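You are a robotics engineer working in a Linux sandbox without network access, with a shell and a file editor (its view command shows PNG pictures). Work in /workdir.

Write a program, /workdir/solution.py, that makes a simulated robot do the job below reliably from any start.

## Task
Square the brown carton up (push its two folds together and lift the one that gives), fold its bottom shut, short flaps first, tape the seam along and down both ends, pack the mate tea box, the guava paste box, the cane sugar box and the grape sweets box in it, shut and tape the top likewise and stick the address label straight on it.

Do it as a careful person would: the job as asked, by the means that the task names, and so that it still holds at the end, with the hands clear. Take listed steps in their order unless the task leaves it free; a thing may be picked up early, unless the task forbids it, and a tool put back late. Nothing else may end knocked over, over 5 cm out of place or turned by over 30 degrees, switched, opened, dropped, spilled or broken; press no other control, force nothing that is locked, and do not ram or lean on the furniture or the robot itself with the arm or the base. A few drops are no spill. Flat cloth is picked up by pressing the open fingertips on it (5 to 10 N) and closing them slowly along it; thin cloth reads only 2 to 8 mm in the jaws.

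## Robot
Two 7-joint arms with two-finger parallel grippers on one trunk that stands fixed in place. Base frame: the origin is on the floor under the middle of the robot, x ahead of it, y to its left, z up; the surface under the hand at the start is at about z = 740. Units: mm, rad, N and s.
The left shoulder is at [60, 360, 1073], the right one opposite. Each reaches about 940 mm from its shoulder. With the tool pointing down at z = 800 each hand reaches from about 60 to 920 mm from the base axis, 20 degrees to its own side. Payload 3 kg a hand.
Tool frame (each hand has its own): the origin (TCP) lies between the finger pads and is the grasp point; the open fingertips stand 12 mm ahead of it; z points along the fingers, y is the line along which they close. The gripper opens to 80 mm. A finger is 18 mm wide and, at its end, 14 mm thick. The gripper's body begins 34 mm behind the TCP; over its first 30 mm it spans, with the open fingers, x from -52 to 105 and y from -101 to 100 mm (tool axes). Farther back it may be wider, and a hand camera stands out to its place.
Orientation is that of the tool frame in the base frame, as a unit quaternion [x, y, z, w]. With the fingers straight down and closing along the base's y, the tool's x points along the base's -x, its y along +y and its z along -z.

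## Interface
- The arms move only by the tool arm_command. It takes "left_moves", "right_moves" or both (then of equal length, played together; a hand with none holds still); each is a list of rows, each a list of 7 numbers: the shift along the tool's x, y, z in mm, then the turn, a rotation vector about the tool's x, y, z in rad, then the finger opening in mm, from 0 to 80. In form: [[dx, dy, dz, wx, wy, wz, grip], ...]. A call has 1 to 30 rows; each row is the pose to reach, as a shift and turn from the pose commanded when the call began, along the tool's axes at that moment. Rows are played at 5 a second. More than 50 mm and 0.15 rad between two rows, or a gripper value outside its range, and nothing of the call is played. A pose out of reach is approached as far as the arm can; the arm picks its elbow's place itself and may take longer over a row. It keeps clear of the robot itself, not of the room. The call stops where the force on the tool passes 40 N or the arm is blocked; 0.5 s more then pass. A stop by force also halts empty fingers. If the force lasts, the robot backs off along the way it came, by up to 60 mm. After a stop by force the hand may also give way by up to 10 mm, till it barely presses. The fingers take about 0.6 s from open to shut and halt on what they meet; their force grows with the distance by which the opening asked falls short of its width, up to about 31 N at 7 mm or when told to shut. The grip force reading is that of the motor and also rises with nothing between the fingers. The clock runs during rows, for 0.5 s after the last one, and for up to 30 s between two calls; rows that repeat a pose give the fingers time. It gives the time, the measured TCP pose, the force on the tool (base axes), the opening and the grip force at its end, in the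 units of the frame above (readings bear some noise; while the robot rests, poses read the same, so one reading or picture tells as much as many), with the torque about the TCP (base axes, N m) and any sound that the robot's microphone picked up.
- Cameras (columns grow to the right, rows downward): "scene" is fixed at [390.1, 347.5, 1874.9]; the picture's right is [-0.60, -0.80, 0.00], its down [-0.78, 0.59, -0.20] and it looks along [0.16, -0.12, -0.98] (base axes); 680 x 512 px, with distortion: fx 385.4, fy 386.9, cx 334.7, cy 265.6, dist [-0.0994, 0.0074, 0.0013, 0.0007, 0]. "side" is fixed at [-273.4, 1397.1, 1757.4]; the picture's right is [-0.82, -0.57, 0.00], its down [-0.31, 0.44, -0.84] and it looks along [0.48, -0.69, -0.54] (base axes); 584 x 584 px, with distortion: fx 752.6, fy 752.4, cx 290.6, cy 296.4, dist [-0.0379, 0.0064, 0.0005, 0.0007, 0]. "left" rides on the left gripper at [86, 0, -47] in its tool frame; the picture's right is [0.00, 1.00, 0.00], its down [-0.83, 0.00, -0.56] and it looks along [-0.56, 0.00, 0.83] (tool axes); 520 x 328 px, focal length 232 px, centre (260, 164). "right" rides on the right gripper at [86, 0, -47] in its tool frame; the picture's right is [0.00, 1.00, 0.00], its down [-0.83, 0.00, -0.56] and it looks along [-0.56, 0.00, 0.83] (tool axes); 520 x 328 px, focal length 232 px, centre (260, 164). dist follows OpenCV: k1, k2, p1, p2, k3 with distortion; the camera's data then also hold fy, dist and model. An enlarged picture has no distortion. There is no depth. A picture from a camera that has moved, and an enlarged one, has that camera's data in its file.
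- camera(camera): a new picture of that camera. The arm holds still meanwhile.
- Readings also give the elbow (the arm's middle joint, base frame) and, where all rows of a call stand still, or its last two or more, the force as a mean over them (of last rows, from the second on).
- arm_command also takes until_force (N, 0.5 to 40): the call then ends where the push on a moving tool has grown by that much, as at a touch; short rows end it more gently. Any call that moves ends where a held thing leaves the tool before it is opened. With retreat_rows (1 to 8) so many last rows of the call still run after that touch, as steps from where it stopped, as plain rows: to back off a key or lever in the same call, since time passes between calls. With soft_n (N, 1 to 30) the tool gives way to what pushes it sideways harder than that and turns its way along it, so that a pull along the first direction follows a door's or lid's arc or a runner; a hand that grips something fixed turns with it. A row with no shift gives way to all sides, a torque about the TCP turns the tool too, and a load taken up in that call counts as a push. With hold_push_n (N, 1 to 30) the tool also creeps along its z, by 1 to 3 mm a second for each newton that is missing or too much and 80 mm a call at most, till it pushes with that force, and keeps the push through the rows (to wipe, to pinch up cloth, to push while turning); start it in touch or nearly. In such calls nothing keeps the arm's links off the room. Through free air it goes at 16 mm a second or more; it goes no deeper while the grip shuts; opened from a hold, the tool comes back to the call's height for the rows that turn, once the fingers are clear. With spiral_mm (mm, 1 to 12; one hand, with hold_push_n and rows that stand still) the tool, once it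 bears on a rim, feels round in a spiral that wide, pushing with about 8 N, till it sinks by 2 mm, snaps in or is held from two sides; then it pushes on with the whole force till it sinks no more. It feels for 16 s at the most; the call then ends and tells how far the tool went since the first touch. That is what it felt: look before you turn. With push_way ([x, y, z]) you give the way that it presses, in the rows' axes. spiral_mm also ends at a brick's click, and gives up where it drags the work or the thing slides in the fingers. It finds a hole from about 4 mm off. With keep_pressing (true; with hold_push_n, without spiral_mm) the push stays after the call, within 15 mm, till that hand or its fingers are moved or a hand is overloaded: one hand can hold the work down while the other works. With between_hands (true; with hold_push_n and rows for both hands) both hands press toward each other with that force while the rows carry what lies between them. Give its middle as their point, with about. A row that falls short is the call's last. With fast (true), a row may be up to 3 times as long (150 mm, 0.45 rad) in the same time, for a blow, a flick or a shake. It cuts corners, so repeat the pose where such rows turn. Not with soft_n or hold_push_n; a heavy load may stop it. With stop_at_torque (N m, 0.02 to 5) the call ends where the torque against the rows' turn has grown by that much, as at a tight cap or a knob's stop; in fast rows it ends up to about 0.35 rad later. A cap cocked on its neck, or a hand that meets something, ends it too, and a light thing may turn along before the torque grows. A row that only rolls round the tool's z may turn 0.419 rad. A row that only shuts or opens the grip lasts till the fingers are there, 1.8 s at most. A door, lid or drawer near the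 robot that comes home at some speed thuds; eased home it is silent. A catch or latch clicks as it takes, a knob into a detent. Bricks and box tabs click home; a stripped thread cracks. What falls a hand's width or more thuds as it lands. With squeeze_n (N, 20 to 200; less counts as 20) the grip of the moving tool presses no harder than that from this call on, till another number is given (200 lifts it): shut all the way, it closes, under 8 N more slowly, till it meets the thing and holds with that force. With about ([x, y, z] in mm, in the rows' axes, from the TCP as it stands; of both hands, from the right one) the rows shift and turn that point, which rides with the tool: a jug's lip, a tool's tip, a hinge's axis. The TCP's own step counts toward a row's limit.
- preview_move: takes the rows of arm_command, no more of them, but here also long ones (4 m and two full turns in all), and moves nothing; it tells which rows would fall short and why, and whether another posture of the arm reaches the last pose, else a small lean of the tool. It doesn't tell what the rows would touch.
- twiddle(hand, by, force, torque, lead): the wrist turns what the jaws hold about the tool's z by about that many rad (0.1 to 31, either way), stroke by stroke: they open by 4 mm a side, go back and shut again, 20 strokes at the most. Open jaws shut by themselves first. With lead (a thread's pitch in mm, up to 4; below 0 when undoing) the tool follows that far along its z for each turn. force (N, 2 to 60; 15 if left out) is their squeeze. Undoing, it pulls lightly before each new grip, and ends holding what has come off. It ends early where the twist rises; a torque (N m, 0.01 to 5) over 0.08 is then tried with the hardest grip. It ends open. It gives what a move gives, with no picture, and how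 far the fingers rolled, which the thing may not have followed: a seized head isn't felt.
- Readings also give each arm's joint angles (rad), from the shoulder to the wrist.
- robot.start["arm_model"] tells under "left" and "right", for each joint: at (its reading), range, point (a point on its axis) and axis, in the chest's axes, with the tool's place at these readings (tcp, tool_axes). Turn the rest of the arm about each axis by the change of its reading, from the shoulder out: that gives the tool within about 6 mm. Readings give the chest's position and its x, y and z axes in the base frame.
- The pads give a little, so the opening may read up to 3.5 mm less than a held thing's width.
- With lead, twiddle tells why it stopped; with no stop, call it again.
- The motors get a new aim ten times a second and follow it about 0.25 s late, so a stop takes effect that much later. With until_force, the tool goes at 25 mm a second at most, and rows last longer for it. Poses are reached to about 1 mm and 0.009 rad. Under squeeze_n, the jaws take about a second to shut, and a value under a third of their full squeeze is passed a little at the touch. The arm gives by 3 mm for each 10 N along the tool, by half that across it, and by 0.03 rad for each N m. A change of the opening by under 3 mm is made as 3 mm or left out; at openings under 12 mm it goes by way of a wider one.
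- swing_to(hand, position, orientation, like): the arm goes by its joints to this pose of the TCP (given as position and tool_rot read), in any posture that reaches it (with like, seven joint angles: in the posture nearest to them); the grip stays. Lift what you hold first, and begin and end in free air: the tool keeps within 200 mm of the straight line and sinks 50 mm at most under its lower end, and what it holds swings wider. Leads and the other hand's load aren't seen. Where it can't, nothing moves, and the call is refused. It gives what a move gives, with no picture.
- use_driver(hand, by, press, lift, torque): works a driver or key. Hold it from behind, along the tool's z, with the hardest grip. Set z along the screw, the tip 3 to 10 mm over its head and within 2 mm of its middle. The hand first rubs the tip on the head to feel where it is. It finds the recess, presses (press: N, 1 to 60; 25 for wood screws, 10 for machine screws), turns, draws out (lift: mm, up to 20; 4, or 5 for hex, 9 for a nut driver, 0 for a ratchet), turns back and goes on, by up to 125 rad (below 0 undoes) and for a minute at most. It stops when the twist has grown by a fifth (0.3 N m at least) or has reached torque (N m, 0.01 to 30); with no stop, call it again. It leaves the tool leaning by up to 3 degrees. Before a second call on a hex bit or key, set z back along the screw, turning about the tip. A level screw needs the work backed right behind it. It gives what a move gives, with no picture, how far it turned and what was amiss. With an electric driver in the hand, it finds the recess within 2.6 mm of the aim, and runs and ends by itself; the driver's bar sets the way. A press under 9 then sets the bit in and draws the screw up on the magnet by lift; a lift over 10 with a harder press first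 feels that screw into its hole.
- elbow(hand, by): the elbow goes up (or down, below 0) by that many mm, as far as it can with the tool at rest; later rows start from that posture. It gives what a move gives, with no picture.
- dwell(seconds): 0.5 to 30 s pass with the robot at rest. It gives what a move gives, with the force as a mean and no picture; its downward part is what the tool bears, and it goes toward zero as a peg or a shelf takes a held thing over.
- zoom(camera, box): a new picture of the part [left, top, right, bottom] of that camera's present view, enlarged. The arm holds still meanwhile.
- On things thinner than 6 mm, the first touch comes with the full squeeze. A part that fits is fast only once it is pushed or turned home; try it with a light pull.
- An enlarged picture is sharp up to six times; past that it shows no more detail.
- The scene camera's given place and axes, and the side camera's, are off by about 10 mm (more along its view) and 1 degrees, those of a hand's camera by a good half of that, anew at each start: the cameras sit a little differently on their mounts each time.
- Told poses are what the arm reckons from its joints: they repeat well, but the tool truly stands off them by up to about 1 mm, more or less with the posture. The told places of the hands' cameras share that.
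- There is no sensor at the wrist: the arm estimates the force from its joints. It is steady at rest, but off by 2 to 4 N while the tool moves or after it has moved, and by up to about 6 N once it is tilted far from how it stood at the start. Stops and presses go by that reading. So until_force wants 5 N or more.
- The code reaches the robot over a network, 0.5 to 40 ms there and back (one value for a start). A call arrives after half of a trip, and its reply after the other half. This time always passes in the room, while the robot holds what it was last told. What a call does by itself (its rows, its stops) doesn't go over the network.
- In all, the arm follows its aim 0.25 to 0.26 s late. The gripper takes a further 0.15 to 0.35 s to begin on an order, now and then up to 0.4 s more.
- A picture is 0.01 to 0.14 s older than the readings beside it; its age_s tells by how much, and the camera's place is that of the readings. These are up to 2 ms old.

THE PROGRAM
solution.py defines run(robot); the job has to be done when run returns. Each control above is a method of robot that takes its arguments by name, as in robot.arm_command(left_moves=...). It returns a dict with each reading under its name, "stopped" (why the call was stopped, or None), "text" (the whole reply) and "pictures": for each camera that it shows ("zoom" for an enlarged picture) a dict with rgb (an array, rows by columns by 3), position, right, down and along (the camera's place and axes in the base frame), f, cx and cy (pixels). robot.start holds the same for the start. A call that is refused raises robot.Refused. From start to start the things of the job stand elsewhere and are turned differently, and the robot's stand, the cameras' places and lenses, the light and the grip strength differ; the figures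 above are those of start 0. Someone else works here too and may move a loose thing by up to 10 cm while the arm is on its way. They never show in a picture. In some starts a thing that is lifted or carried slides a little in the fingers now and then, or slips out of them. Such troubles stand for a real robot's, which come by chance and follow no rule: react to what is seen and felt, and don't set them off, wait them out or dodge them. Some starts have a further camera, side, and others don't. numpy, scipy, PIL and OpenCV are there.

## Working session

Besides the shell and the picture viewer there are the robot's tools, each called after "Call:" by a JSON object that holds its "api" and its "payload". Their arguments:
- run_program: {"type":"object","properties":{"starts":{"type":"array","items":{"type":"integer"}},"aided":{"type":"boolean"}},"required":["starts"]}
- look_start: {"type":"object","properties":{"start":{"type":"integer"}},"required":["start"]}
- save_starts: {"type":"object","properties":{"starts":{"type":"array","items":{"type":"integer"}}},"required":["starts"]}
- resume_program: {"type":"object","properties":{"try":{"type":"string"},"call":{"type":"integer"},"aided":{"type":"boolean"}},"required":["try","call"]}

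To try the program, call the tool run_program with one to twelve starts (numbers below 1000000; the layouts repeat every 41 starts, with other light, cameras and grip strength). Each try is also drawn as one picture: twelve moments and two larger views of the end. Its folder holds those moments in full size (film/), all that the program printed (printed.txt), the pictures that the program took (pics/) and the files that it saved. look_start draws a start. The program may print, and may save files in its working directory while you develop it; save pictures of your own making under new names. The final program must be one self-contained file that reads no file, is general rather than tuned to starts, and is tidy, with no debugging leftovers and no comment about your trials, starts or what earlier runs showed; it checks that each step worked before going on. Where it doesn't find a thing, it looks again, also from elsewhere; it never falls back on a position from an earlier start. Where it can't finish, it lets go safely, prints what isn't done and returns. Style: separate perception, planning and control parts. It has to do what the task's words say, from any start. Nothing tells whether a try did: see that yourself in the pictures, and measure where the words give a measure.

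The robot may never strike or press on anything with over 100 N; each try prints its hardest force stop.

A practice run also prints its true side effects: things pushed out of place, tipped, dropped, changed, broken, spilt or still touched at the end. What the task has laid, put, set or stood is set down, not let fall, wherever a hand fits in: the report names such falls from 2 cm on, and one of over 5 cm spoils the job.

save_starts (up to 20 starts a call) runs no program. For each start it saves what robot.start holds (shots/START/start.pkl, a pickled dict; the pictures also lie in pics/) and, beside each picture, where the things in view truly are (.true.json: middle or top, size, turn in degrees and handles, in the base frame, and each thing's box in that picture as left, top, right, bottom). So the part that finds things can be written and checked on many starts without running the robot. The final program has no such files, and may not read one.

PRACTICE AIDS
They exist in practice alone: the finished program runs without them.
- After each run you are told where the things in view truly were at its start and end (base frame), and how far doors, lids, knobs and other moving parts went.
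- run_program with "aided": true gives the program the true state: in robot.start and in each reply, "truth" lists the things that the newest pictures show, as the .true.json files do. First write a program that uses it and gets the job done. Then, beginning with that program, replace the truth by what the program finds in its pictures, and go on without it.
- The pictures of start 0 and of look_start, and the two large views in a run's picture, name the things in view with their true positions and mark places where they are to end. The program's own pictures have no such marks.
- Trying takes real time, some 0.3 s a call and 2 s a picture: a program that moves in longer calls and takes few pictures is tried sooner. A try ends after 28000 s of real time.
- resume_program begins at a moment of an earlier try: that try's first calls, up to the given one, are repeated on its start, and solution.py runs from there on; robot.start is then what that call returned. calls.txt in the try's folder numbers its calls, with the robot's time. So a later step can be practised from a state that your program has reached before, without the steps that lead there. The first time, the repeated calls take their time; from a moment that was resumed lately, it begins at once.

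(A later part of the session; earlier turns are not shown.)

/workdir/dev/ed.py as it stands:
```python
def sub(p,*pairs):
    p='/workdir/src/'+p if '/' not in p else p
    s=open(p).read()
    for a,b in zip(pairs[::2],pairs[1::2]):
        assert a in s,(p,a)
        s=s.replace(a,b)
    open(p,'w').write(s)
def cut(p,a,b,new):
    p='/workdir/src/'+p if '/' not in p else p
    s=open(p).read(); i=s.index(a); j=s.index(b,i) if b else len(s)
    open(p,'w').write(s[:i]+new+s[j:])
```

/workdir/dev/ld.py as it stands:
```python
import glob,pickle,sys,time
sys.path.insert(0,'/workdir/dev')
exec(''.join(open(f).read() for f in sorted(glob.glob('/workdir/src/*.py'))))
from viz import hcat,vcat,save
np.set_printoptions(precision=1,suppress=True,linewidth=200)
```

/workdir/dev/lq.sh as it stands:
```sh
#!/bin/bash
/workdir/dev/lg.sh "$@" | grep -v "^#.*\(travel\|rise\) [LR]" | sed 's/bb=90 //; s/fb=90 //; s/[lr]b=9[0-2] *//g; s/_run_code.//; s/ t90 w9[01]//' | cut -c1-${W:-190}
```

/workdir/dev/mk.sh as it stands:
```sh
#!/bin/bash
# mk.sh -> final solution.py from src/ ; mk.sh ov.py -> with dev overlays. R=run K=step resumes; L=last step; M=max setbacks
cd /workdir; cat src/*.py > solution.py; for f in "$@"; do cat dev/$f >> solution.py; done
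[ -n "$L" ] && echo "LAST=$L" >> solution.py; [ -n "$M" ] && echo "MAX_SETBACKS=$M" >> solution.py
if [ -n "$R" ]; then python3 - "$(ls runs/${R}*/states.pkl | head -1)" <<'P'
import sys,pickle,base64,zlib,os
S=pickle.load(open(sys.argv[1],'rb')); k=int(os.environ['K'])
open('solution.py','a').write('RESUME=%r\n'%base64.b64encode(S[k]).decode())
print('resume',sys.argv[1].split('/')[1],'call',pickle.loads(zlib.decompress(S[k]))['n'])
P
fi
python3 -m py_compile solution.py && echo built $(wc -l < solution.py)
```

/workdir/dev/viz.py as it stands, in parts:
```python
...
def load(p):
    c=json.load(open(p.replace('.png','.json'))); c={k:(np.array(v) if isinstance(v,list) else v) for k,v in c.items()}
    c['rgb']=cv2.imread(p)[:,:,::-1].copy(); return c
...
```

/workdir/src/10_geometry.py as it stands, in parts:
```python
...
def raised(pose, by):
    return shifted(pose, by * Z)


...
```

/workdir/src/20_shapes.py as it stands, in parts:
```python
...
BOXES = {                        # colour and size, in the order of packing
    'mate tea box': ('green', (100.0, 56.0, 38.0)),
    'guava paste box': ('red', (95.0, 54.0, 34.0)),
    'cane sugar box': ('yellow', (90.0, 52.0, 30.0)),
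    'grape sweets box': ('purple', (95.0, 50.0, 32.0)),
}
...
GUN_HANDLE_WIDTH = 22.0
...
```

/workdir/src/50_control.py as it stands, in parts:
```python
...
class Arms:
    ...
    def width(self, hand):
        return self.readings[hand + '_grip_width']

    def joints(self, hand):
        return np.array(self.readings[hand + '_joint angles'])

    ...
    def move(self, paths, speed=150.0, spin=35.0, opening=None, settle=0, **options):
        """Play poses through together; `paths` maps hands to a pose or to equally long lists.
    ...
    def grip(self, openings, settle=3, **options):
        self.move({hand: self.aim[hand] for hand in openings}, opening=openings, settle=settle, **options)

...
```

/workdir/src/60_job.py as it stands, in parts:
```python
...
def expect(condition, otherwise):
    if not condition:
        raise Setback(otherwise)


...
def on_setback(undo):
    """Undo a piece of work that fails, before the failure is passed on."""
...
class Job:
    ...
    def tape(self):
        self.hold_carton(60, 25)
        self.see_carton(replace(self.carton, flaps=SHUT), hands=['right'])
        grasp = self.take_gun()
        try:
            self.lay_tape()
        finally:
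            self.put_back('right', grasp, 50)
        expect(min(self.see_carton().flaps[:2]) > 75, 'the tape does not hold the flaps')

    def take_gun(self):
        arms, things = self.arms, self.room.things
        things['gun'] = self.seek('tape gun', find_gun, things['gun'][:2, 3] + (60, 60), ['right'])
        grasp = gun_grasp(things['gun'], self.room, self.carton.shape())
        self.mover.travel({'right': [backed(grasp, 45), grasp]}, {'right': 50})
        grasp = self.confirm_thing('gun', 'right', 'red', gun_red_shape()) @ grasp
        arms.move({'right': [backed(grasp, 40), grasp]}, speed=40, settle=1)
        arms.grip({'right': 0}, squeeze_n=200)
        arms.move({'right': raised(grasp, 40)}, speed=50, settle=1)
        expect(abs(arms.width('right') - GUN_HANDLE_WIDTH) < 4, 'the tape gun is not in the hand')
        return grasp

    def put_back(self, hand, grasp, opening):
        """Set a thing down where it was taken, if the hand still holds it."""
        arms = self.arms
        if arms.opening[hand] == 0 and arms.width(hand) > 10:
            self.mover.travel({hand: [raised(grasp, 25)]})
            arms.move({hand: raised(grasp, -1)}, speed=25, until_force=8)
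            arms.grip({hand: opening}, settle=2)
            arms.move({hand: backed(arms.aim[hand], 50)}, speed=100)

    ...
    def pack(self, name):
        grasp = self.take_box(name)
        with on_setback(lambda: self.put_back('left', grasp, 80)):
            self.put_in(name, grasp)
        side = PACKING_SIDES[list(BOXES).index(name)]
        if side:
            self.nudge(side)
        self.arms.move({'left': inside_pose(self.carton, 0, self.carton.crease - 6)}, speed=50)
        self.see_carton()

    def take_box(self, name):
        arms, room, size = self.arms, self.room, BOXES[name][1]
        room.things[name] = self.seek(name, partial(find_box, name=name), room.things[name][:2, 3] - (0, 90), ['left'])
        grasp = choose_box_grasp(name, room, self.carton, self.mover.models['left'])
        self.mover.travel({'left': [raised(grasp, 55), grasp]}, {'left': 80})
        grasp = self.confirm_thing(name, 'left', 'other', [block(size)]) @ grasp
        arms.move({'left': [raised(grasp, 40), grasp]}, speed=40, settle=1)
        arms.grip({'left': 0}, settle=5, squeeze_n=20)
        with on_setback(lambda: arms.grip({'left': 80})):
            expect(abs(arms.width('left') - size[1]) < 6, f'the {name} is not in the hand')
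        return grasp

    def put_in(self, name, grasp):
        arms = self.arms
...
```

```bash
cd /workdir; cat dev/fake.py; cat dev/lg.sh; ls dev; python3 -c "
import json;print(json.dumps(json.load(open('shots/0/pics/000_scene.true.json')))[:3500])"
```

```text
# kinematic stand-in: checks plans of all layouts without the simulator
exec(open('/workdir/dev/ld.py').read())
import json,viz,traceback
class Fake:
    class Refused(Exception): pass
    def __init__(s,n):
        s.start=pickle.load(open(f'/workdir/shots/{n}/start.pkl','rb')); s.start.pop('pictures'); st=s.start
        ch=frame(np.transpose(st['chest axes']),st['chest position']); s.m={h:Arm(st['arm_model'][h],ch,SIDE[h]) for h in HANDS}
        s.q={h:s.m[h].at.copy() for h in HANDS}; s.P={h:frame(Rotation.from_quat(st[h+'_tool_rot']).as_matrix(),st[h+'_position']) for h in HANDS}; s.w=both(80); s.t=0; s.notes={}; s.tag=''; s.job=None
    def rep(s,text=''):
        r=dict(text=text,stopped=None,clock=s.t)
        for h in HANDS: r.update({h+'_position':s.P[h][:3,3],h+'_tool_rot':Rotation.from_matrix(s.P[h][:3,:3]).as_quat(),h+'_contact_force':[0,0,0],h+'_grip_width':s.w[h],h+'_joint angles':s.q[h]})
        return r
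    def note(s,k,v):
        k=s.tag+':'+k; s.notes[k]=min(s.notes.get(k,1e9),v)
    def mutual(s):
        if np.linalg.norm(s.P['left'][:3,3]-s.P['right'][:3,3])>520: return
        sh={};cap={}
        for h in HANDS:
            own=finger_shape(s.w[h])+hand_body_shape()[:3]
            if h=='right' and s.w[h]==0 and s.tag.startswith('tap'): own=own+placed(inverse(GUN_GRIP),gun_shape())
            sh[h]=placed(s.P[h],own); pt=s.m[h].forward(s.q[h])[2]; fl=carry(s.P[h],(0,0,-125))
            cap[h]=np.vstack([np.linspace(a,b,6) for a,b in ((pt[3],pt[5]),(pt[5],pt[6]),(pt[6],fl))])
        g=np.linalg.norm(cap['left'][:,None]-cap['right'][None],axis=-1).min()-105
        G={'cc':g}
        for a,b in (HANDS,HANDS[::-1]):
            for i,pr in enumerate(sh[a]): G['%s%d-h'%(a[0],i)]=distance_to([pr],outline(sh[b],6)).min(); G['%s%d-c'%(a[0],i)]=distance_to([pr],cap[b]).min()-52
        k=min(G,key=G.get)
        if G[k]<10: s.note('mutual@%s %s'%(traceback.extract_stack()[-5].name,k),G[k])
    def arm_command(s,**k):
        P00=dict(s.P)
        for i in range(len(k.get('left_moves') or k['right_moves'])):
            if i%2: s.mutual()
            for h in HANDS:
                if h+'_moves' not in k: continue
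                P0=P00[h]; row=k[h+'_moves'][i]
                P=P0@frame(Rotation.from_rotvec(row[3:6]).as_matrix(),row[:3]); d,a=apart(P,s.P[h]); assert d<=50 and a<=8.59
                q=s.m[h].solve(P,s.q[h])
                if q is None: s.note(h[0]+' UNREACH',0)
                else:
                    s.q[h]=q; L=s.m[h].limits; sp=np.minimum(q-L[:,0],L[:,1]-q)
                    if sp.min()<.05: s.note(h[0]+' j%d'%(sp.argmin()+1),sp.min())
                    if q[3]<.6: s.note(h[0]+' stretch',q[3])
                s.P[h]=P; s.w[h]=row[6]
                if P[2,3]<1050 and s.job.room.things:
                    skip=[n for n in s.job.room.things if np.linalg.norm(s.job.room.things[n][:2,3]-P[:2,3])<62]
                    c=s.job.room.clearance(hand_points([P],row[6] or 22),skip)
                    if c<2: s.note(h[0]+' gap',c)
        s.t+=len(k.get('left_moves') or k['right_moves'])/5+.5; return s.rep()
    def swing_to(s,hand,position,orientation,like):
        for q in np.linspace(s.q[hand],like,12):
            s.q[hand]=q; s.P[hand]=s.m[hand].forward(q)[0]; s.mutual()
        s.P[hand]=frame(Rotation.from_quat(orientation).as_matrix(),position); s.q[hand]=np.array(like); s.t+=4; s.sw=getattr(s,'sw',0)+1; return s.rep()
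    def preview_move(s,**k): return dict(text='')
    def dwell(s,seconds): s.t+=seconds; return s.rep()
def truth_of(n):
    t={}
    for f in glob.glob(f'/workdir/shots/{n}/pics/*.true.json'):
        for o in json.load(open(f))['things']: t[o['name']]=o
    return t
def expect(c,m): pass
class FakeJob(Job):
    def look(s,*h): return []
    def confirm_carton(s,*h): pass
    def confirm_thing(s,*h): return np.eye(4)
    def survey(s):
        t=truth_of(s.n); o=t['brown carton']; c=carry(planar(*o['centre'][:2],o['yaw']+90),(0,-75,0)); s.carton=lying_carton(*c[:2],o['yaw']+90,FLAT); T=s.room.things
        for n in BOXES: T[n]=planar(*t[n]['centre'][:2],t[n]['yaw'],t[n]['centre'][2])
        l=t['address label']; T['label']=planar(*l['centre'][:2],l['yaw']+90,815)
        g=t.get('red tape gun'); T['gun']=planar(*g['handles'][0][:2],g['yaw'],769) if g else planar(l['centre'][0]-30,l['centre'][1]+150,5,769)
        v=viz.load(f'/workdir/shots/{s.n}/pics/000_scene.png'); im=viz.ortho(v,740,300,1100,-600,700,k=.2,grid=0).astype(float)[::-1,::-1]
        blue=(im[...,2]-im[...,0])>.12*im[...,1]; edge=300+5*np.argmax(blue.mean(1)>.15)
        white=(im.min(2)>150)[:,100:160].mean(1); white[:88]=0; foot=300+5*np.argmax(white>.5) if (white>.5).any() else 1000; foot=max(foot,c[0]+160)
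        P=plane_points(0,5.); s.room.top=(P[...,0]>edge).astype(np.uint8); s.room.relief=np.where((P[...,0]>foot)&(abs(P[...,1]-c[1])<210),np.minimum(1.45*(P[...,0]-foot)+10,275),0)
        s.mover.rise(*HANDS); s.spot=plan_spot(s.room); s.info='edge %d foot %d spot %s'%(edge,foot,s.spot[:2])
def find_carton(views,*g): return g[0]
def find_gun(v): return J.room.things['gun']
def find_label(v): return J.room.things['label']
def find_box(v,name): return J.room.things[name]
for n in map(int,sys.argv[1:]):
    r=Fake(n); J=r.job=FakeJob(r); J.n=n; t0=time.time()
    for name,step in J.steps():
        r.tag=''.join(w[:3] for w in name.split() if w not in('the','carton','on','its','box'))
        try: step()
        except Setback as e: r.note('SETBACK '+str(e)[:40],0)
    print(n,J.info,'t%d sw%d cpu%d'%(r.t,r.sw,time.time()-t0),' '.join('[%s %.1f]'%kv for kv in r.notes.items()),flush=True)
#!/bin/bash
# lg.sh run [from-step [to-step]] : the dev log, without camera lines
d=$(ls -d /workdir/runs/$1* | head -1); awk -v a=${2:-0} -v b=${3:-${2:-99}} '/^== /{k=$2} k>=a&&k<=b' $d/log.txt | grep -v ' cam ' | sed 's/  */ /g; s/\[ /[/g; s/ \]/]/g' | cut -c1-${W:-230}
arm.py
build.sh
e1.py
e2.py
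ed.py
f0.txt
f1.txt
fake.py
fl.py
flip.py
gun.py
kin.py
lab.py
ld.py
lg.sh
lib.py
lq.sh
m.png
m0.png
m1.png
mk.sh
mont.py
ov.py
pr.sh
sq.py
summ.py
summ2.py
sv.py
t1.py
t10.py
t11.py
t12.py
t13.py
t14.py
t15.py
t2.py
t3.py
t4.py
t5.py
t6.py
t7.py
t8.py
t9.py
viz.py
x1.py
{"time_s": 0.0, "things": [{"name": "brown carton", "centre": [575.0, 155.0, 742.0], "size": [220.0, 121.0, 4.0], "yaw": -90.0, "tilt": 0, "foot_top_z": [740.0, 743.0]}, {"name": "mate tea box", "centre": [506.0, 385.0, 759.0], "size": [100.0, 56.0, 38.0], "yaw": -136.0, "tilt": 0, "foot_top_z": [740.0, 778.0]}, {"name": "brown carton inside", "top": [520.0, 155.0, 818.0], "size": [208.0, 138.0], "yaw": -90.0}, {"name": "guava paste box", "centre": [439.0, 528.0, 757.0], "size": [95.0, 54.0, 34.0], "yaw": 87.0, "tilt": 0, "foot_top_z": [740.0, 774.0], "box": [249, 348, 288, 384]}, {"name": "cane sugar box", "centre": [619.0, 355.0, 755.0], "size": [90.0, 52.0, 30.0], "yaw": -63.0, "tilt": 0, "foot_top_z": [740.0, 770.0], "box": [268, 262, 297, 285]}, {"name": "grape sweets box", "centre": [719.0, 391.0, 756.0], "size": [95.0, 50.0, 32.0], "yaw": 103.0, "tilt": 0, "foot_top_z": [740.0, 772.0], "box": [235, 242, 270, 278]}, {"name": "address label", "centre": [565.0, -370.0, 815.0], "size": [76.0, 114.0, 0.0], "yaw": -90.0, "tilt": 0, "foot_top_z": [814.0, 816.0], "box": [463, 131, 502, 158]}, {"name": "brown carton back top flap", "centre": [674.0, 5.0, 751.0], "handles": [[704.0, 5.0, 751.0]], "moves": "turns", "axis": [0.0, 1.0, 0.0], "pivot": [636.0, 5.0, 751.0], "now": 0.0, "shut_open": [90.0, 0.0], "box": [330, 171, 399, 228]}, {"name": "brown carton back wall", "centre": [575.0, 5.0, 751.0], "moves": "turns", "axis": [-1.0, 0.0, 0.0], "pivot": [575.0, -105.0, 749.0], "now": 178.0, "shut_open": [90.0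, 0.0], "box": [343, 188, 424, 261]}, {"name": "red tape gun", "centre": [614.0, -218.0, 769.0], "size": [307.0, 125.0, 58.0], "yaw": 5.0, "tilt": 0, "foot_top_z": [740.0, 798.0], "handles": [[522.0, -243.0, 769.0]], "box": [448, 186, 475, 207]}, {"name": "brown carton back bottom flap", "centre": [476.0, 5.0, 751.0], "handles": [[446.0, -31.0, 751.0]], "moves": "turns", "axis": [0.0, -1.0, 0.0], "pivot": [514.0, 5.0, 751.0], "now": 0.0, "shut_open": [90.0, 0.0], "box": [369, 219, 439, 280]}, {"name": "brown carton front top flap", "centre": [674.0, 155.0, 742.0], "handles": [[704.0, 155.0, 742.0]], "moves": "turns", "axis": [0.0, -1.0, 0.0], "pivot": [636.0, 155.0, 742.0], "now": 0.0, "shut_open": [90.0, 0.0], "box": [290, 211, 344, 239]}, {"name": "brown carton left top flap", "centre": [670.0, 190.0, 748.0], "handles": [[700.0, 190.0, 748.0]], "moves": "turns", "axis": [0.0, 1.0, -0.03], "pivot": [632.0, 190.0, 748.0], "now": 0.0, "shut_open": [90.0, 0.0], "box": [291, 212, 344, 259]}, {"name": "brown carton left bottom flap", "centre": [480.0, 190.0, 748.0], "handles": [[450.0, 166.0, 749.0]], "moves": "turns", "axis": [0.0, -1.0, 0.03], "pivot": [518.0, 190.0, 748.0], "now": 0.0, "shut_open": [90.0, 0.0], "box": [335, 261, 382, 300]}, {"name": "table football ball", "centre": [557.0, 554.0, 763.0], "size": [33.0, 33.0, 34.0], "yaw": -176.0, "tilt": 45, "foot_top_z": [734.0, 792.0], "box": [232, 332, 244, 345]}, {"name": "brown carton left wall", "centre": [575.0, 190.0, 748.0], "moves": "turns", "axis": [-1.0, 0.0, 0.0], "pivot": [575.0, 115.0, 749.0], "now": 2.0, "shut_open": [90.0, 0.0], "box": [304, 230, 367, 281]}]}
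```

```bash
cd /workdir; ls runs/056_start0 runs/056_start0/film; cat runs/056_start0/printed.txt; tail -14 runs/056_start0/calls.txt | cut -c1-250; dev/lg.sh 056 8 | sed -n 1,30p
```

```text
runs/056_start0:
calls.txt
film
film.png
fits.pkl
log.txt
pics
printed.txt
solution.py
states.pkl
v179_other.jpg
v183_other.jpg

runs/056_start0/film:
00_345s.png
01_345s.png
02_345s.png
03_364s.png
04_364s.png
05_364s.png
06_364s.png
07_364s.png
08_364s.png
09_368s.png
10_368s.png
11_368s.png
packing the mate tea box: stopped in row 7 (left hand): the held thing left the tool; the commanded pose is now the measured one
180 347.8 s preview_move
181 350.4 s arm_command
182 352.6 s arm_command
183 352.6 s camera
184 354.7 s arm_command
185 357.4 s arm_command
186 359.5 s arm_command
187 360.4 s arm_command
188 360.5 s preview_move
189 361.2 s arm_command
190 363.7 s arm_command
191 364.9 s arm_command
192 366.8 s arm_command
193 367.9 s arm_command
== 8 packing the mate tea box (after call 176)
#178 347s look_from/travel L[501 484 1130] F[-0.8 1. -0.7] w80 | C[656 29 802] y-89 t90 w90 bb=90 bt=-55 fb=90 ft=-54 lb=90 rb=91 
 locate other [506.7 383.9 45.5] score 0.56 sup 0.90/128 mate tea box err[0.7 -1.1] 1.5
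#181 350s take_box/travel L[511 388 1130] F[-0.3 0.3 0.1] w80 | C[656 29 802] y-89 t90 w90 bb=90 bt=-55 fb=90 ft=-54 lb=90 rb=91 
#182 353s take_box/travel L[511 389 828] F[-0.5 0.4 -0.6] w80 | C[656 29 802] y-89 t90 w90 bb=90 bt=-55 fb=90 ft=-54 lb=90 rb=91 
 locate other [505.5 384.1 43.5] score 0.00 sup 0.66/254 mate tea box err[-0.5 -0.9] -0.5
#184 355s pack/take_box L[510 388 773] F[-1.3 0.3 -0.8] w80 | C[656 29 802] y-89 t90 w90 bb=90 bt=-55 fb=90 ft=-54 lb=90 rb=91 
#185 357s take_box/grip L[510 388 773] F[-1.8 0.6 -0.4] w55 | C[656 29 802] y-89 t90 w90 bb=90 bt=-55 fb=90 ft=-54 lb=90 rb=91 
 MOVED mate tea box [507.0, 384.0, 759.0] [512.0, 381.0, 759.0] -140.0
#186 360s travel/rise L[510 389 1079] F[-1.9 -0.4 -0.4] w36 | C[656 29 802] y-89 t90 w90 bb=90 bt=-55 fb=90 ft=-54 lb=90 rb=91 stopped in row 7 (left hand): the held thing left the tool; the commanded pose is now the measured one 
#187 360s travel/rise L[510 389 1130] F[-0.3 -0.1 -1.3] w8 | C[656 29 802] y-89 t90 w90 bb=90 bt=-55 fb=90 ft=-54 lb=90 rb=91 
#189 361s put_back/travel L[510 389 1130] F[-0.2 0.1 -1.1] w0 | C[656 29 802] y-89 t90 w90 bb=90 bt=-55 fb=90 ft=-54 lb=90 rb=91 
#190 364s put_back/travel L[510 388 798] F[-0.2 1.4 0.8] w0 | C[656 29 802] y-89 t90 w90 bb=90 bt=-55 fb=90 ft=-54 lb=90 rb=91 
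#191 365s on_setback/put_back L[510 388 792] F[-1. 1. 0.9] w0 | C[656 29 802] y-89 t90 w90 bb=90 bt=-55 fb=90 ft=-54 lb=90 rb=91 stopped in row 3 (left hand): the force on the tool changed by as much as was asked; the commanded po
#192 367s put_back/grip L[510 388 792] F[-0.8 1.5 0.1] w80 | C[656 29 802] y-89 t90 w90 bb=90 bt=-55 fb=90 ft=-54 lb=90 rb=91 
#193 368s on_setback/put_back L[493 374 837] F[-0.5 1.7 -0.7] w80 | C[656 29 802] y-89 t90 w90 bb=90 bt=-55 fb=90 ft=-54 lb=90 rb=91 
 SETBACK stopped in row 7 (left hand): the held thing left the tool; the commanded pose is now the measured one
END 193 C[656 29 802] y-89 t90 w90 bb=90 bt=-55 fb=90 ft=-54 lb=90 rb=91
```

```bash
cd /workdir; dev/lg.sh 055 8 | sed -n 1,22p | cut -c1-200; dev/lg.sh 053 8 11 | grep -i "grip\|rise\|locate" | cut -c1-130 | head -30; diff <(sed -n '/^def box_grasps/,/^def inside_pose/p' runs/055_start0/solution.py) <(sed -n '/^def box_grasps/,/^def inside_pose/p' runs/056_start0/solution.py)
```

```text
== 8 packing the mate tea box (after call 176)
#178 347s look_from/travel L[501 484 1130] F[-0.8 1. -0.4] w80 | C[656 29 802] y-89 t90 w90 bb=90 bt=-55 fb=90 ft=-54 lb=90 rb=91 
 locate other [506.4 383.8 45.2] score 0.57 sup 0.90/128 mate tea box err[0.4 -1.2] 1.2
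#181 351s pack/travel L[511 388 1130] F[-0.6 0.5 -0.4] w80 | C[656 29 802] y-89 t90 w90 bb=90 bt=-55 fb=90 ft=-54 lb=90 rb=91 
#182 353s pack/travel L[511 389 818] F[-0.3 -0.2 -1.1] w80 | C[656 29 802] y-89 t90 w90 bb=90 bt=-55 fb=90 ft=-54 lb=90 rb=91 
 locate other [505.4 383.3 43.3] score 0.00 sup 0.55/203 mate tea box err[-0.6 -1.7] -0.7
#184 355s _run_code/pack L[510 388 773] F[-1.2 0.5 -0.6] w80 | C[656 29 802] y-89 t90 w90 bb=90 bt=-55 fb=90 ft=-54 lb=90 rb=91 
#185 358s pack/grip L[510 388 773] F[-1.3 0.5 -0.5] w55 | C[656 29 802] y-89 t90 w90 bb=90 bt=-55 fb=90 ft=-54 lb=90 rb=91 
#186 360s travel/rise L[510 388 1130] F[-1.2 0.9 -2.1] w55 | C[656 29 802] y-89 t90 w90 bb=90 bt=-55 fb=90 ft=-54 lb=90 rb=91 
#188 364s pack/travel L[560 28 1131] F[-0.5 1.6 0.2] w55 | C[656 29 802] y-89 t90 w90 bb=90 bt=-55 fb=90 ft=-54 lb=90 rb=91 
#189 365s pack/travel L[560 28 1022] F[-1.8 0.3 -0.4] w55 | C[656 29 802] y-89 t90 w90 bb=90 bt=-55 fb=90 ft=-54 lb=90 rb=91 
#190 366s _run_code/pack L[560 28 922] F[-0.2 0.7 0.2] w55 | C[656 29 802] y-89 t90 w90 bb=90 bt=-55 fb=90 ft=-54 lb=90 rb=91 
#191 373s _run_code/pack L[561 10 788] F[-1.3 -0.1 -1.2] w55 | C[653 29 802] y-89 t90 w90 bb=90 bt=-55 fb=90 ft=-54 lb=90 rb=91 stopped in row 30 (left hand): the force on the tool changed by as much 
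#192 375s pack/grip L[561 10 789] F[-1.6 -0.8 0.4] w62 | C[653 30 802] y-89 t90 w90 bb=90 bt=-55 fb=90 ft=-54 lb=90 rb=90 
#193 376s _run_code/pack L[560 10 814] F[-2.1 -0.1 -0.4] w62 | C[653 30 802] y-89 t90 w90 bb=90 bt=-55 fb=90 ft=-54 lb=90 rb=90 
#194 378s _run_code/pack L[560 46 811] F[-0.9 0.8 8.8] w62 | C[653 30 802] y-89 t90 w90 bb=90 bt=-55 fb=90 ft=-54 lb=90 rb=90 
#195 382s pack/grip L[559 47 806] F[-1.1 0.9 1.7] w0 | C[653 30 802] y-89 t90 w90 bb=90 bt=-55 fb=90 ft=-54 lb=90 rb=90 
#196 383s _run_code/pack L[559 47 799] F[-1.3 1.2 2.8] w0 | C[653 30 802] y-89 t90 w90 bb=90 bt=-55 fb=90 ft=-54 lb=90 rb=90 stopped in row 4 (left hand): the force on the tool changed by as much as w
#197 384s pack/grip L[561 47 803] F[0.8 1.8 9.5] w24 | C[655 23 802] y-89 t90 w90 bb=90 bt=-55 fb=90 ft=-54 lb=90 rb=90 
#198 386s pack/grip L[562 46 806] F[-1.2 0.3 9.2] w44 | C[657 23 802] y-88 t90 w90 bb=90 bt=-55 fb=90 ft=-54 lb=90 rb=90 
#199 388s pack/grip L[563 45 810] F[-0.8 1.5 7.9] w65 | C[657 23 802] y-87 t90 w90 bb=90 bt=-55 fb=90 ft=-54 lb=90 rb=90 
#200 390s pack/grip L[562 45 807] F[-0.4 1.2 1.3] w40 | C[657 24 802] y-87 t90 w90 bb=90 bt=-55 fb=90 ft=-54 lb=90 rb=90 
 locate other [437.5 527.2 88.7] score 0.63 sup 0.68/91 guava paste box err[-1.5 -0.8] 1.7
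#182 361s pack/grip L[437 509 769] F[-1.3 0.1 -1.] w53 | C[654 30 802] y-89 t90 w90 bb=90 bt=-55 fb=90 ft=-53 lb=92 rb=91 
#183 363s travel/rise L[437 510 1130] F[0. 0.8 -3.7] w53 | C[654 30 802] y-89 t90 w90 bb=90 bt=-55 fb=90 ft=-53 lb=92 rb=91 
#189 376s pack/grip L[561 9 791] F[-0.7 0.1 -1.5] w63 | C[654 31 802] y-89 t90 w90 bb=90 bt=-55 fb=90 ft=-53 lb=90 rb=91 
#192 382s travel/rise L[560 28 1131] F[-0.3 -0.3 -0.8] w63 | C[654 31 802] y-89 t90 w90 bb=90 bt=-55 fb=90 ft=-53 lb=90 rb=91 
 locate other [718.6 390.8 102.3] score 0.51 sup 0.98/170 grape sweets box err[-0.4 -0.2] -0.7
#202 400s pack/grip L[723 373 767] F[-0.2 1.5 -1.2] w47 | C[654 31 802] y-89 t90 w90 bb=90 bt=-55 fb=90 ft=-53 lb=90 rb=90 
#203 402s travel/rise L[722 373 1130] F[0. -0.2 -3.9] w47 | C[654 31 802] y-89 t90 w90 bb=90 bt=-55 fb=90 ft=-53 lb=90 rb=90 
#209 418s pack/grip L[561 47 804] F[0.1 1.7 5.7] w58 | C[655 24 802] y-89 t90 w90 bb=90 bt=-55 fb=90 ft=-53 lb=90 rb=90 
#212 424s travel/rise L[559 29 1130] F[-0.7 0.5 0.5] w58 | C[655 24 802] y-89 t90 w90 bb=90 bt=-55 fb=90 ft=-53 lb=90 rb=90 
 locate other [506. 384.8 44.1] score 0.56 sup 0.93/133 mate tea box err[0. -0.2] 0.1
#221 440s pack/grip L[493 371 773] F[-0.2 0.3 -0.9] w55 | C[655 24 802] y-89 t90 w90 bb=90 bt=-55 fb=90 ft=-53 lb=90 rb=90 
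#222 442s travel/rise L[493 372 1130] F[-1.6 0.6 -3.8] w55 | C[655 24 802] y-89 t90 w90 bb=90 bt=-55 fb=90 ft=-53 lb=90 rb=90 
#228 455s pack/grip L[561 23 816] F[-1.8 2.2 0.1] w64 | C[655 24 802] y-89 t90 w90 bb=90 bt=-55 fb=90 ft=-53 lb=90 rb=90 
#231 460s travel/rise L[560 24 1130] F[0.1 0.2 -0.7] w64 | C[655 24 802] y-89 t90 w90 bb=90 bt=-55 fb=90 ft=-53 lb=90 rb=90 
 locate other [618.8 354.6 117.1] score 0.77 sup 0.97/124 cane sugar box err[-0.2 -0.4] 0.1
#241 478s pack/grip L[627 339 765] F[-1.4 0.6 -1.8] w51 | C[655 24 802] y-89 t90 w90 bb=90 bt=-55 fb=90 ft=-53 lb=90 rb=90 
#242 481s travel/rise L[627 339 1130] F[0.3 0.5 -3.6] w51 | C[655 24 802] y-89 t90 w90 bb=90 bt=-55 fb=90 ft=-53 lb=90 rb=90 
#248 493s pack/grip L[560 23 846] F[0.6 1.4 1.3] w60 | C[655 24 802] y-89 t90 w90 bb=90 bt=-55 fb=90 ft=-53 lb=90 rb=90 
#251 497s travel/rise L[560 24 1130] F[-0.6 0.3 0.7] w60 | C[655 24 802] y-89 t90 w90 bb=90 bt=-55 fb=90 ft=-53 lb=90 rb=90 
```

```bash
cd /workdir; python3 - <<'E'
exec(open('dev/ed.py').read())
sub('60_job.py',
"self.put_back('right', grasp, 50)","self.put_back('right', grasp, GUN_HANDLE_WIDTH)",
'''    def put_back(self, hand, grasp, opening):''','''    def put_back(self, hand, grasp, width):''',
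"if arms.opening[hand] == 0 and arms.width(hand) > 10:","if arms.holds(hand, width):",
"arms.grip({hand: opening}, settle=2)","arms.grip({hand: min(width + 28, 80)}, settle=2)",
"expect(abs(arms.width('right') - GUN_HANDLE_WIDTH) < 4, 'the tape gun","expect(arms.holds('right', GUN_HANDLE_WIDTH), 'the tape gun",
"self.put_back('left', grasp, 80)","self.put_back('left', grasp, BOXES[name][1][1])",
'''        with on_setback(lambda: arms.grip({'left': 80})):
            expect(abs(arms.width('left') - size[1]) < 6, f'the {name} is not in the hand')
''','''        with on_setback(lambda: arms.grip({'left': 80})):
            expect(arms.holds('left', size[1]), f'the fingers have missed the {name}')
        arms.move({'left': raised(grasp, 45)}, speed=60)
        expect(arms.holds('left', size[1]), f'the {name} has not come up with the hand')
''')
sub('50_control.py','''    def joints(self, hand):''','''    def holds(self, hand, width):
        """Whether the fingers are shut on something about that wide."""
        return self.opening[hand] == 0 and abs(self.width(hand) + 1.5 - width) < 6

    def joints(self, hand):''')
E
R=053 K=8 M=4 dev/mk.sh ov.py
```

```text
resume 053_start0 call 176
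built 1801
```

Call:
{"api": "resume_program", "payload": {"try": "053_start0", "call": 176, "aided": true}}

```text
start 0: the program ran to its end; ended at 497 s after 97 calls; force stops 0; side effects: none; picture: runs/057_start0/film.png
truly, at the start (base frame, mm): brown carton middle [575.0, 155.0, 742.0], turned -90.0 degrees; mate tea box middle [506.0, 385.0, 759.0], turned -136.0 degrees; brown carton inside top [520.0, 155.0, 818.0], turned -90.0 degrees; guava paste box middle [439.0, 528.0, 757.0], turned 87.0 degrees; cane sugar box middle [619.0, 355.0, 755.0], turned -63.0 degrees; grape sweets box middle [719.0, 391.0, 756.0], turned 103.0 degrees; address label middle [565.0, -370.0, 815.0], turned -90.0 degrees; brown carton back top flap middle [674.0, 5.0, 751.0], turned to 0.0 degrees (shut 90.0, open 0.0); brown carton back wall middle [575.0, 5.0, 751.0], turned to 178.0 degrees (shut 90.0, open 0.0); red tape gun middle [614.0, -218.0, 769.0], turned 5.0 degrees; brown carton back bottom flap middle [476.0, 5.0, 751.0], turned to 0.0 degrees (shut 90.0, open 0.0); brown carton front top flap middle [674.0, 155.0, 742.0], turned to 0.0 degrees (shut 90.0, open 0.0); brown carton left top flap middle [670.0, 190.0, 748.0], turned to 0.0 degrees (shut 90.0, open 0.0); brown carton left bottom flap middle [480.0, 190.0, 748.0], turned to 0.0 degrees (shut 90.0, open 0.0); table football ball middle [557.0, 554.0, 763.0], turned -176.0 degrees; brown carton left wall middle [575.0, 190.0, 748.0], turned to 2.0 degrees (shut 90.0, open 0.0)
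truly, at the end (base frame, mm): brown carton middle [655.0, 26.0, 802.0], turned -90.0 degrees; mate tea box middle [568.0, -18.0, 766.0], turned 1.0 degrees; brown carton inside top [578.0, 25.0, 748.0], turned -90.0 degrees; guava paste box middle [491.0, 337.0, 757.0], turned 126.0 degrees; cane sugar box middle [619.0, 355.0, 755.0], turned -63.0 degrees; grape sweets box middle [719.0, 391.0, 756.0], turned 103.0 degrees; address label middle [565.0, -370.0, 815.0], turned -90.0 degrees; brown carton left top flap middle [577.0, 138.0, 897.0], turned to 0.0 degrees (shut 90.0, open 0.0); brown carton right top flap middle [578.0, -86.0, 897.0], turned to -1.0 degrees (shut 90.0, open 0.0); brown carton back top flap middle [470.0, 26.0, 885.0], turned to -54.7 degrees (shut 90.0, open 0.0); brown carton left wall middle [577.0, 138.0, 802.0], turned to 90.5 degrees (shut 90.0, open 0.0); brown carton front top flap middle [685.0, 26.0, 886.0], turned to -53.6 degrees (shut 90.0, open 0.0)
truly, parts that move: brown carton back top flap turns from 90 (shut) to 0 (open) degrees: 0 at the start, -54.8 to 0 on the way, -54.7 at the end; brown carton back wall turns from 90 (shut) to 0 (open) degrees: 178 at the start, 89.5 to 178 on the way, 89.5 at the end; brown carton back bottom flap turns from 90 (shut) to 0 (open) degrees: 0 at the start, 0 to 90.3 on the way, 90.3 at the end; brown carton front top flap turns from 90 (shut) to 0 (open) degrees: 0 at the start, -54.1 to 0 on the way, -53.6 at the end; brown carton left top flap turns from 90 (shut) to 0 (open) degrees: 0 at the start, 0 to 0 on the way, 0 at the end; brown carton left bottom flap turns from 90 (shut) to 0 (open) degrees: 0 at the start, 0 to 90.4 on the way, 90 at the end; brown carton left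 wall turns from 90 (shut) to 0 (open) degrees: 2 at the start, 2 to 90.5 on the way, 90.5 at the end; brown carton right top flap turns from 90 (shut) to 0 (open) degrees: 0 at the start, -1 to 0 on the way, -1 at the end
packing the guava paste box: the guava paste box does not go down into the carton
packing the guava paste box: the guava paste box does not go down into the carton
packing the guava paste box: stopped in row 6 (left hand): the held thing left the tool; the commanded pose is now the measured one
Not done: packing the guava paste box, packing the cane sugar box, packing the grape sweets box, shutting the top, taping the top, sticking the label on
```

```bash
cd /workdir; W=170 dev/lq.sh 057 8 9 | sed 's/bt=-5[45] ft=-5[345]//' | head -70
```

```text
== 8 packing the mate tea box (after call 176)
 locate other [506.7 383.9 45.5] score 0.56 sup 0.90/128 mate tea box err[0.7 -1.1] 1.5
 locate other [505.5 384.1 43.5] score 0.00 sup 0.66/254 mate tea box err[-0.5 -0.9] -0.5
#184 355s pack/take_box L[510 388 773] F[-1.4 0.4 -0.9] w80 | C[656 29 802] y-89  
#185 357s take_box/grip L[510 388 773] F[-1.4 0.5 -0.9] w55 | C[656 29 802] y-89  
#186 359s pack/take_box L[510 389 818] F[-0.1 1.3 -0.7] w55 | C[656 29 802] y-89  
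#191 368s pack/put_in L[560 29 922] F[-0.8 0.3 -0.8] w55 | C[656 29 802] y-89  
#192 374s pack/put_in L[561 4 794] F[-0.2 0.2 -2.4] w55 | C[653 30 802] y-89  stopped in row 30 (left hand): the force on the
#193 376s put_in/grip L[561 4 794] F[-0.2 0.1 -1.3] w62 | C[653 29 802] y-89  
#194 377s pack/put_in L[560 3 835] F[0.3 0.2 -1.9] w62 | C[653 29 802] y-89  
#195 379s pack/nudge L[560 28 815] F[-1.7 1. 1.2] w62 | C[653 29 802] y-89  
#196 381s pack/nudge L[559 54 808] F[-1.1 0.7 2.7] w0 | C[653 29 802] y-89  
#197 383s pack/nudge L[560 52 799] F[-2.2 1.3 3.6] w0 | C[654 28 802] y-89  stopped in row 5 (left hand): the force on the to
#198 385s pack L[560 29 855] F[-1.5 0.4 0.5] w0 | C[654 27 802] y-89  
 carton [577.3 27.7 0.7] skew 0.0 [-53.3 -55.2 0.6 -2.1] sup 0.85/1313 moved [-0.6 -1. -0.6] err[0.1 1.7 -1.] -0.3 | C[654 27 802] y-89  
== 9 packing the guava paste box (after call 204)
 locate other [437.3 527.4 88.3] score 0.63 sup 0.66/87 guava paste box err[-1.7 -0.6] 1.3
 locate other [438.6 526.9 86.6] score 0.00 sup 0.64/288 guava paste box err[-0.4 -1.1] -0.4
#212 400s pack/take_box L[438 534 776] F[-0.4 1.4 1.7] w80 | C[654 27 802] y-89  
#213 402s take_box/grip L[438 534 776] F[-1.1 1.5 1.9] w52 | C[654 27 802] y-89  
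#214 404s pack/take_box L[439 533 820] F[0.2 0.2 -1.] w52 | C[654 27 802] y-89  
#219 412s pack/put_in L[560 27 920] F[0.5 -0.1 -1.5] w52 | C[654 27 802] y-89  
#220 416s pack/put_in L[559 32 846] F[-1.6 1. -1.3] w52 | C[654 27 802] y-89  
#221 419s pack/put_in L[559 53 802] F[-0.8 0.3 -0.5] w52 | C[655 26 802] y-90  stopped in row 13 (left hand): the force on th
#226 428s on_setback/put_back L[439 533 782] F[-0.3 0.6 1.6] w52 | C[655 26 802] y-90  stopped in row 5 (left hand): the forc
#227 430s put_back/grip L[439 533 782] F[0.6 0.5 1.9] w80 | C[655 26 802] y-90  
#228 431s on_setback/put_back L[438 511 827] F[0.7 0.3 1.4] w80 | C[655 26 802] y-90  
 SETBACK the guava paste box does not go down into the carton
#229 432s let_go L[438 512 867] F[-0.6 0.9 0.6] w80 | C[655 26 802] y-90  
#230 434s let_go R[557 -162 1170] F[0. -1. -3.5] w80 | C[655 26 802] y-90  
== 9 packing the guava paste box (after call 230)
 locate other [438.2 526.6 88.4] score 0.63 sup 0.58/78 guava paste box err[-1.8 -0.4] 1.4
 locate other [439. 526.5 86.5] score 0.00 sup 0.51/241 guava paste box err[-1. -0.5] -0.5
#239 443s pack/take_box L[440 532 769] F[-1.5 0.9 0.] w80 | C[655 26 802] y-90  
#240 446s take_box/grip L[440 532 769] F[-2.1 0.5 0.8] w52 | C[655 26 802] y-90  
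#241 447s pack/take_box L[439 533 814] F[-1.1 0.6 -1.5] w52 | C[655 26 802] y-90  
#246 455s pack/put_in L[559 28 923] F[-0.4 0.9 -1.5] w52 | C[655 26 802] y-90  
#247 458s pack/put_in L[559 32 849] F[-1.2 1.3 -0.9] w52 | C[655 26 802] y-90  
#248 462s pack/put_in L[559 53 800] F[-0.8 1.3 -0.1] w52 | C[655 26 802] y-90  stopped in row 13 (left hand): the force on th
#253 471s on_setback/put_back L[438 532 769] F[-2.2 0.7 1.7] w52 | C[655 26 802] y-90  
#254 473s put_back/grip L[438 532 768] F[-1.6 0.8 0.9] w80 | C[655 26 802] y-90  
#255 474s on_setback/put_back L[436 510 813] F[-1.7 1.1 0.2] w80 | C[655 26 802] y-90  
 SETBACK the guava paste box does not go down into the carton
#256 475s let_go L[436 510 852] F[-1.7 1. 0.8] w80 | C[655 26 802] y-90  
#257 477s let_go R[557 -162 1210] F[1.7 0. -2.4] w80 | C[655 26 802] y-90  
== 9 packing the guava paste box (after call 257)
 locate other [437.4 525.9 87.9] score 0.64 sup 0.69/94 guava paste box err[-1.6 -0.1] 1.9
 locate other [437.8 526.1 86.1] score 0.00 sup 0.57/266 guava paste box err[-1.2 0.1] 0.1
#266 486s pack/take_box L[437 532 770] F[-1.7 -0.2 1.7] w80 | C[655 26 802] y-90  
#267 489s take_box/grip L[437 532 770] F[-1.9 -0.6 2.] w52 | C[655 26 802] y-90  
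#268 490s pack/take_box L[436 532 814] F[-0.6 1.5 -0.9] w52 | C[655 26 802] y-90  
 MOVED guava paste box [436.0, 526.0, 1118.0] [491.0, 337.0, 757.0] 126.0
 SETBACK stopped in row 6 (left hand): the held thing left the tool; the commanded pose is now the measured one
#272 496s let_go L[493 296 1171] F[-1. -0.2 1.1] w0 | C[655 26 802] y-90  
#273 498s let_go R[557 -162 1249] F[1.9 -2. -2.8] w80 | C[655 26 802] y-90  
END 273 C[655 26 802] y-90  
```

View /workdir/runs/057_start0/film.png

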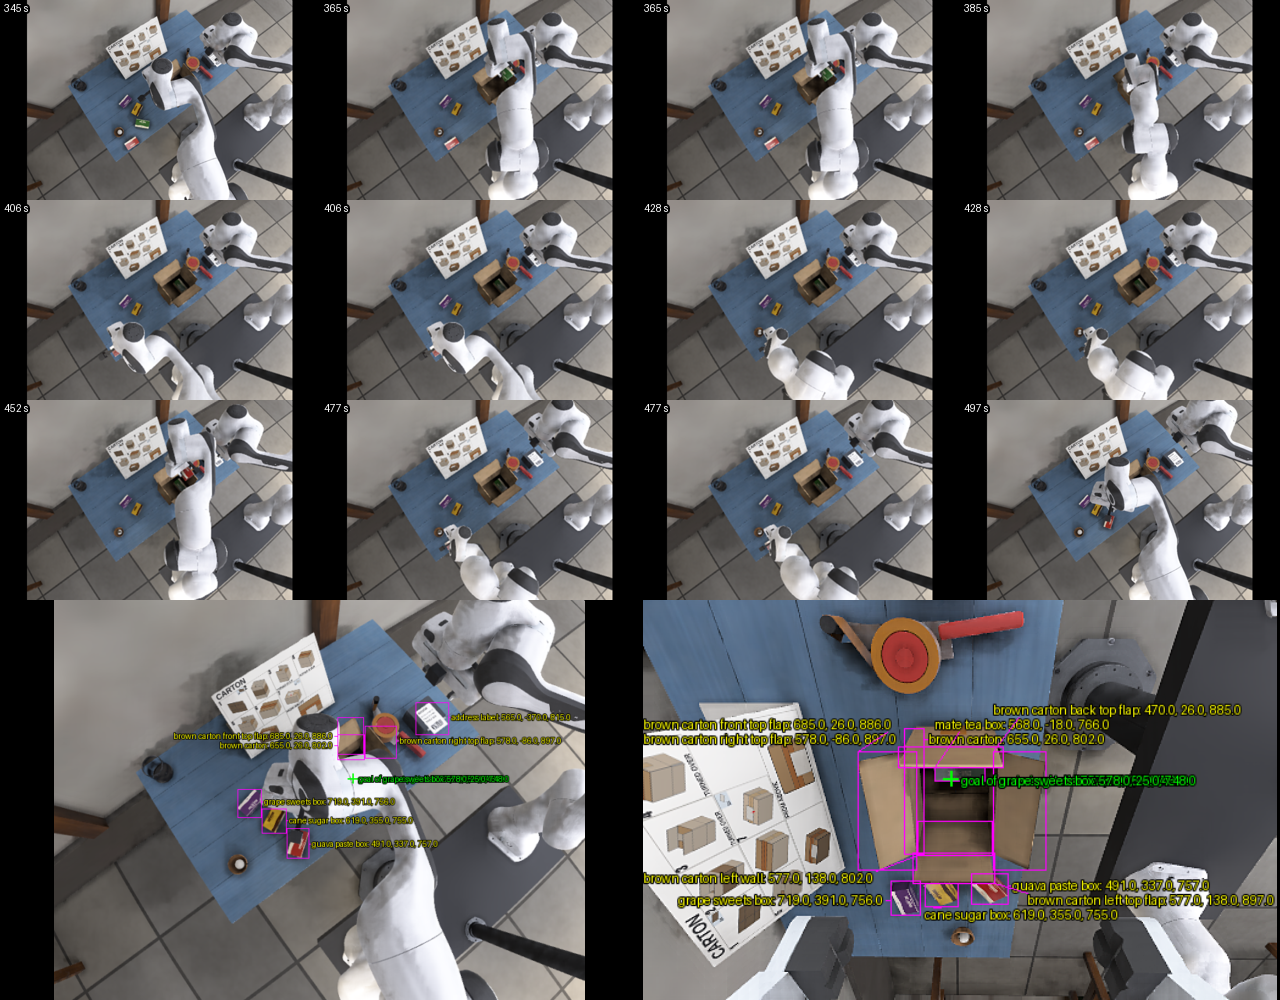

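```bash
cd /workdir; grep -n "left the tool\|heard" runs/057_start0/log.txt runs/056_start0/log.txt | cut -c1-400 | sed 's/bb=.*rb=9.//'; grep -A3 "^#268" runs/057_start0/log.txt | cut -c1-150; grep -h heard runs/05[23]*/log.txt | sed 's/.*heard/heard/' | sort | uniq -c | sort -rn | head -20
```

```text
runs/057_start0/log.txt:95:#271 494s put_in/travel L[ 493  296 1130] F[-1.5 -0.2 -0.2] w34 | C[655  26 802] y-90 t90 w90  stopped in row 6 (left hand): the held thing left the tool; the commanded pose is now the measured one heard: thud
runs/057_start0/log.txt:96:   SETBACK stopped in row 6 (left hand): the held thing left the tool; the commanded pose is now the measured one
runs/056_start0/log.txt:12:#186 360s travel/rise L[ 510  389 1079] F[-1.9 -0.4 -0.4] w36 | C[656  29 802] y-89 t90 w90  stopped in row 7 (left hand): the held thing left the tool; the commanded pose is now the measured one heard: thud
runs/056_start0/log.txt:19:   SETBACK stopped in row 7 (left hand): the held thing left the tool; the commanded pose is now the measured one
#268 490s pack/take_box L[436 532 814] F[-0.6  1.5 -0.9] w52 | C[655  26 802] y-90 t90 w90 bb=90 bt=-55 fb=90 ft=-54 lb=90 rb=90 
#269 492s travel/rise L[ 436  532 1130] F[ 0.6  0.6 -1.5] w52 | C[655  26 802] y-90 t90 w90 bb=90 bt=-55 fb=90 ft=-54 lb=90 rb=90 
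   MOVED guava paste box [436.0, 526.0, 1118.0] [491.0, 337.0, 757.0] 126.0
#271 494s put_in/travel L[ 493  296 1130] F[-1.5 -0.2 -0.2] w34 | C[655  26 802] y-90 t90 w90 bb=90 bt=-55 fb=90 ft=-54 lb=90 rb=90 stopped in row 6 (
     14 heard: rip
      7 heard: rip, rip
      3 heard: snap
      1 heard: snap, rip
      1 heard: rip, snap, rip
      1 heard: crack
```

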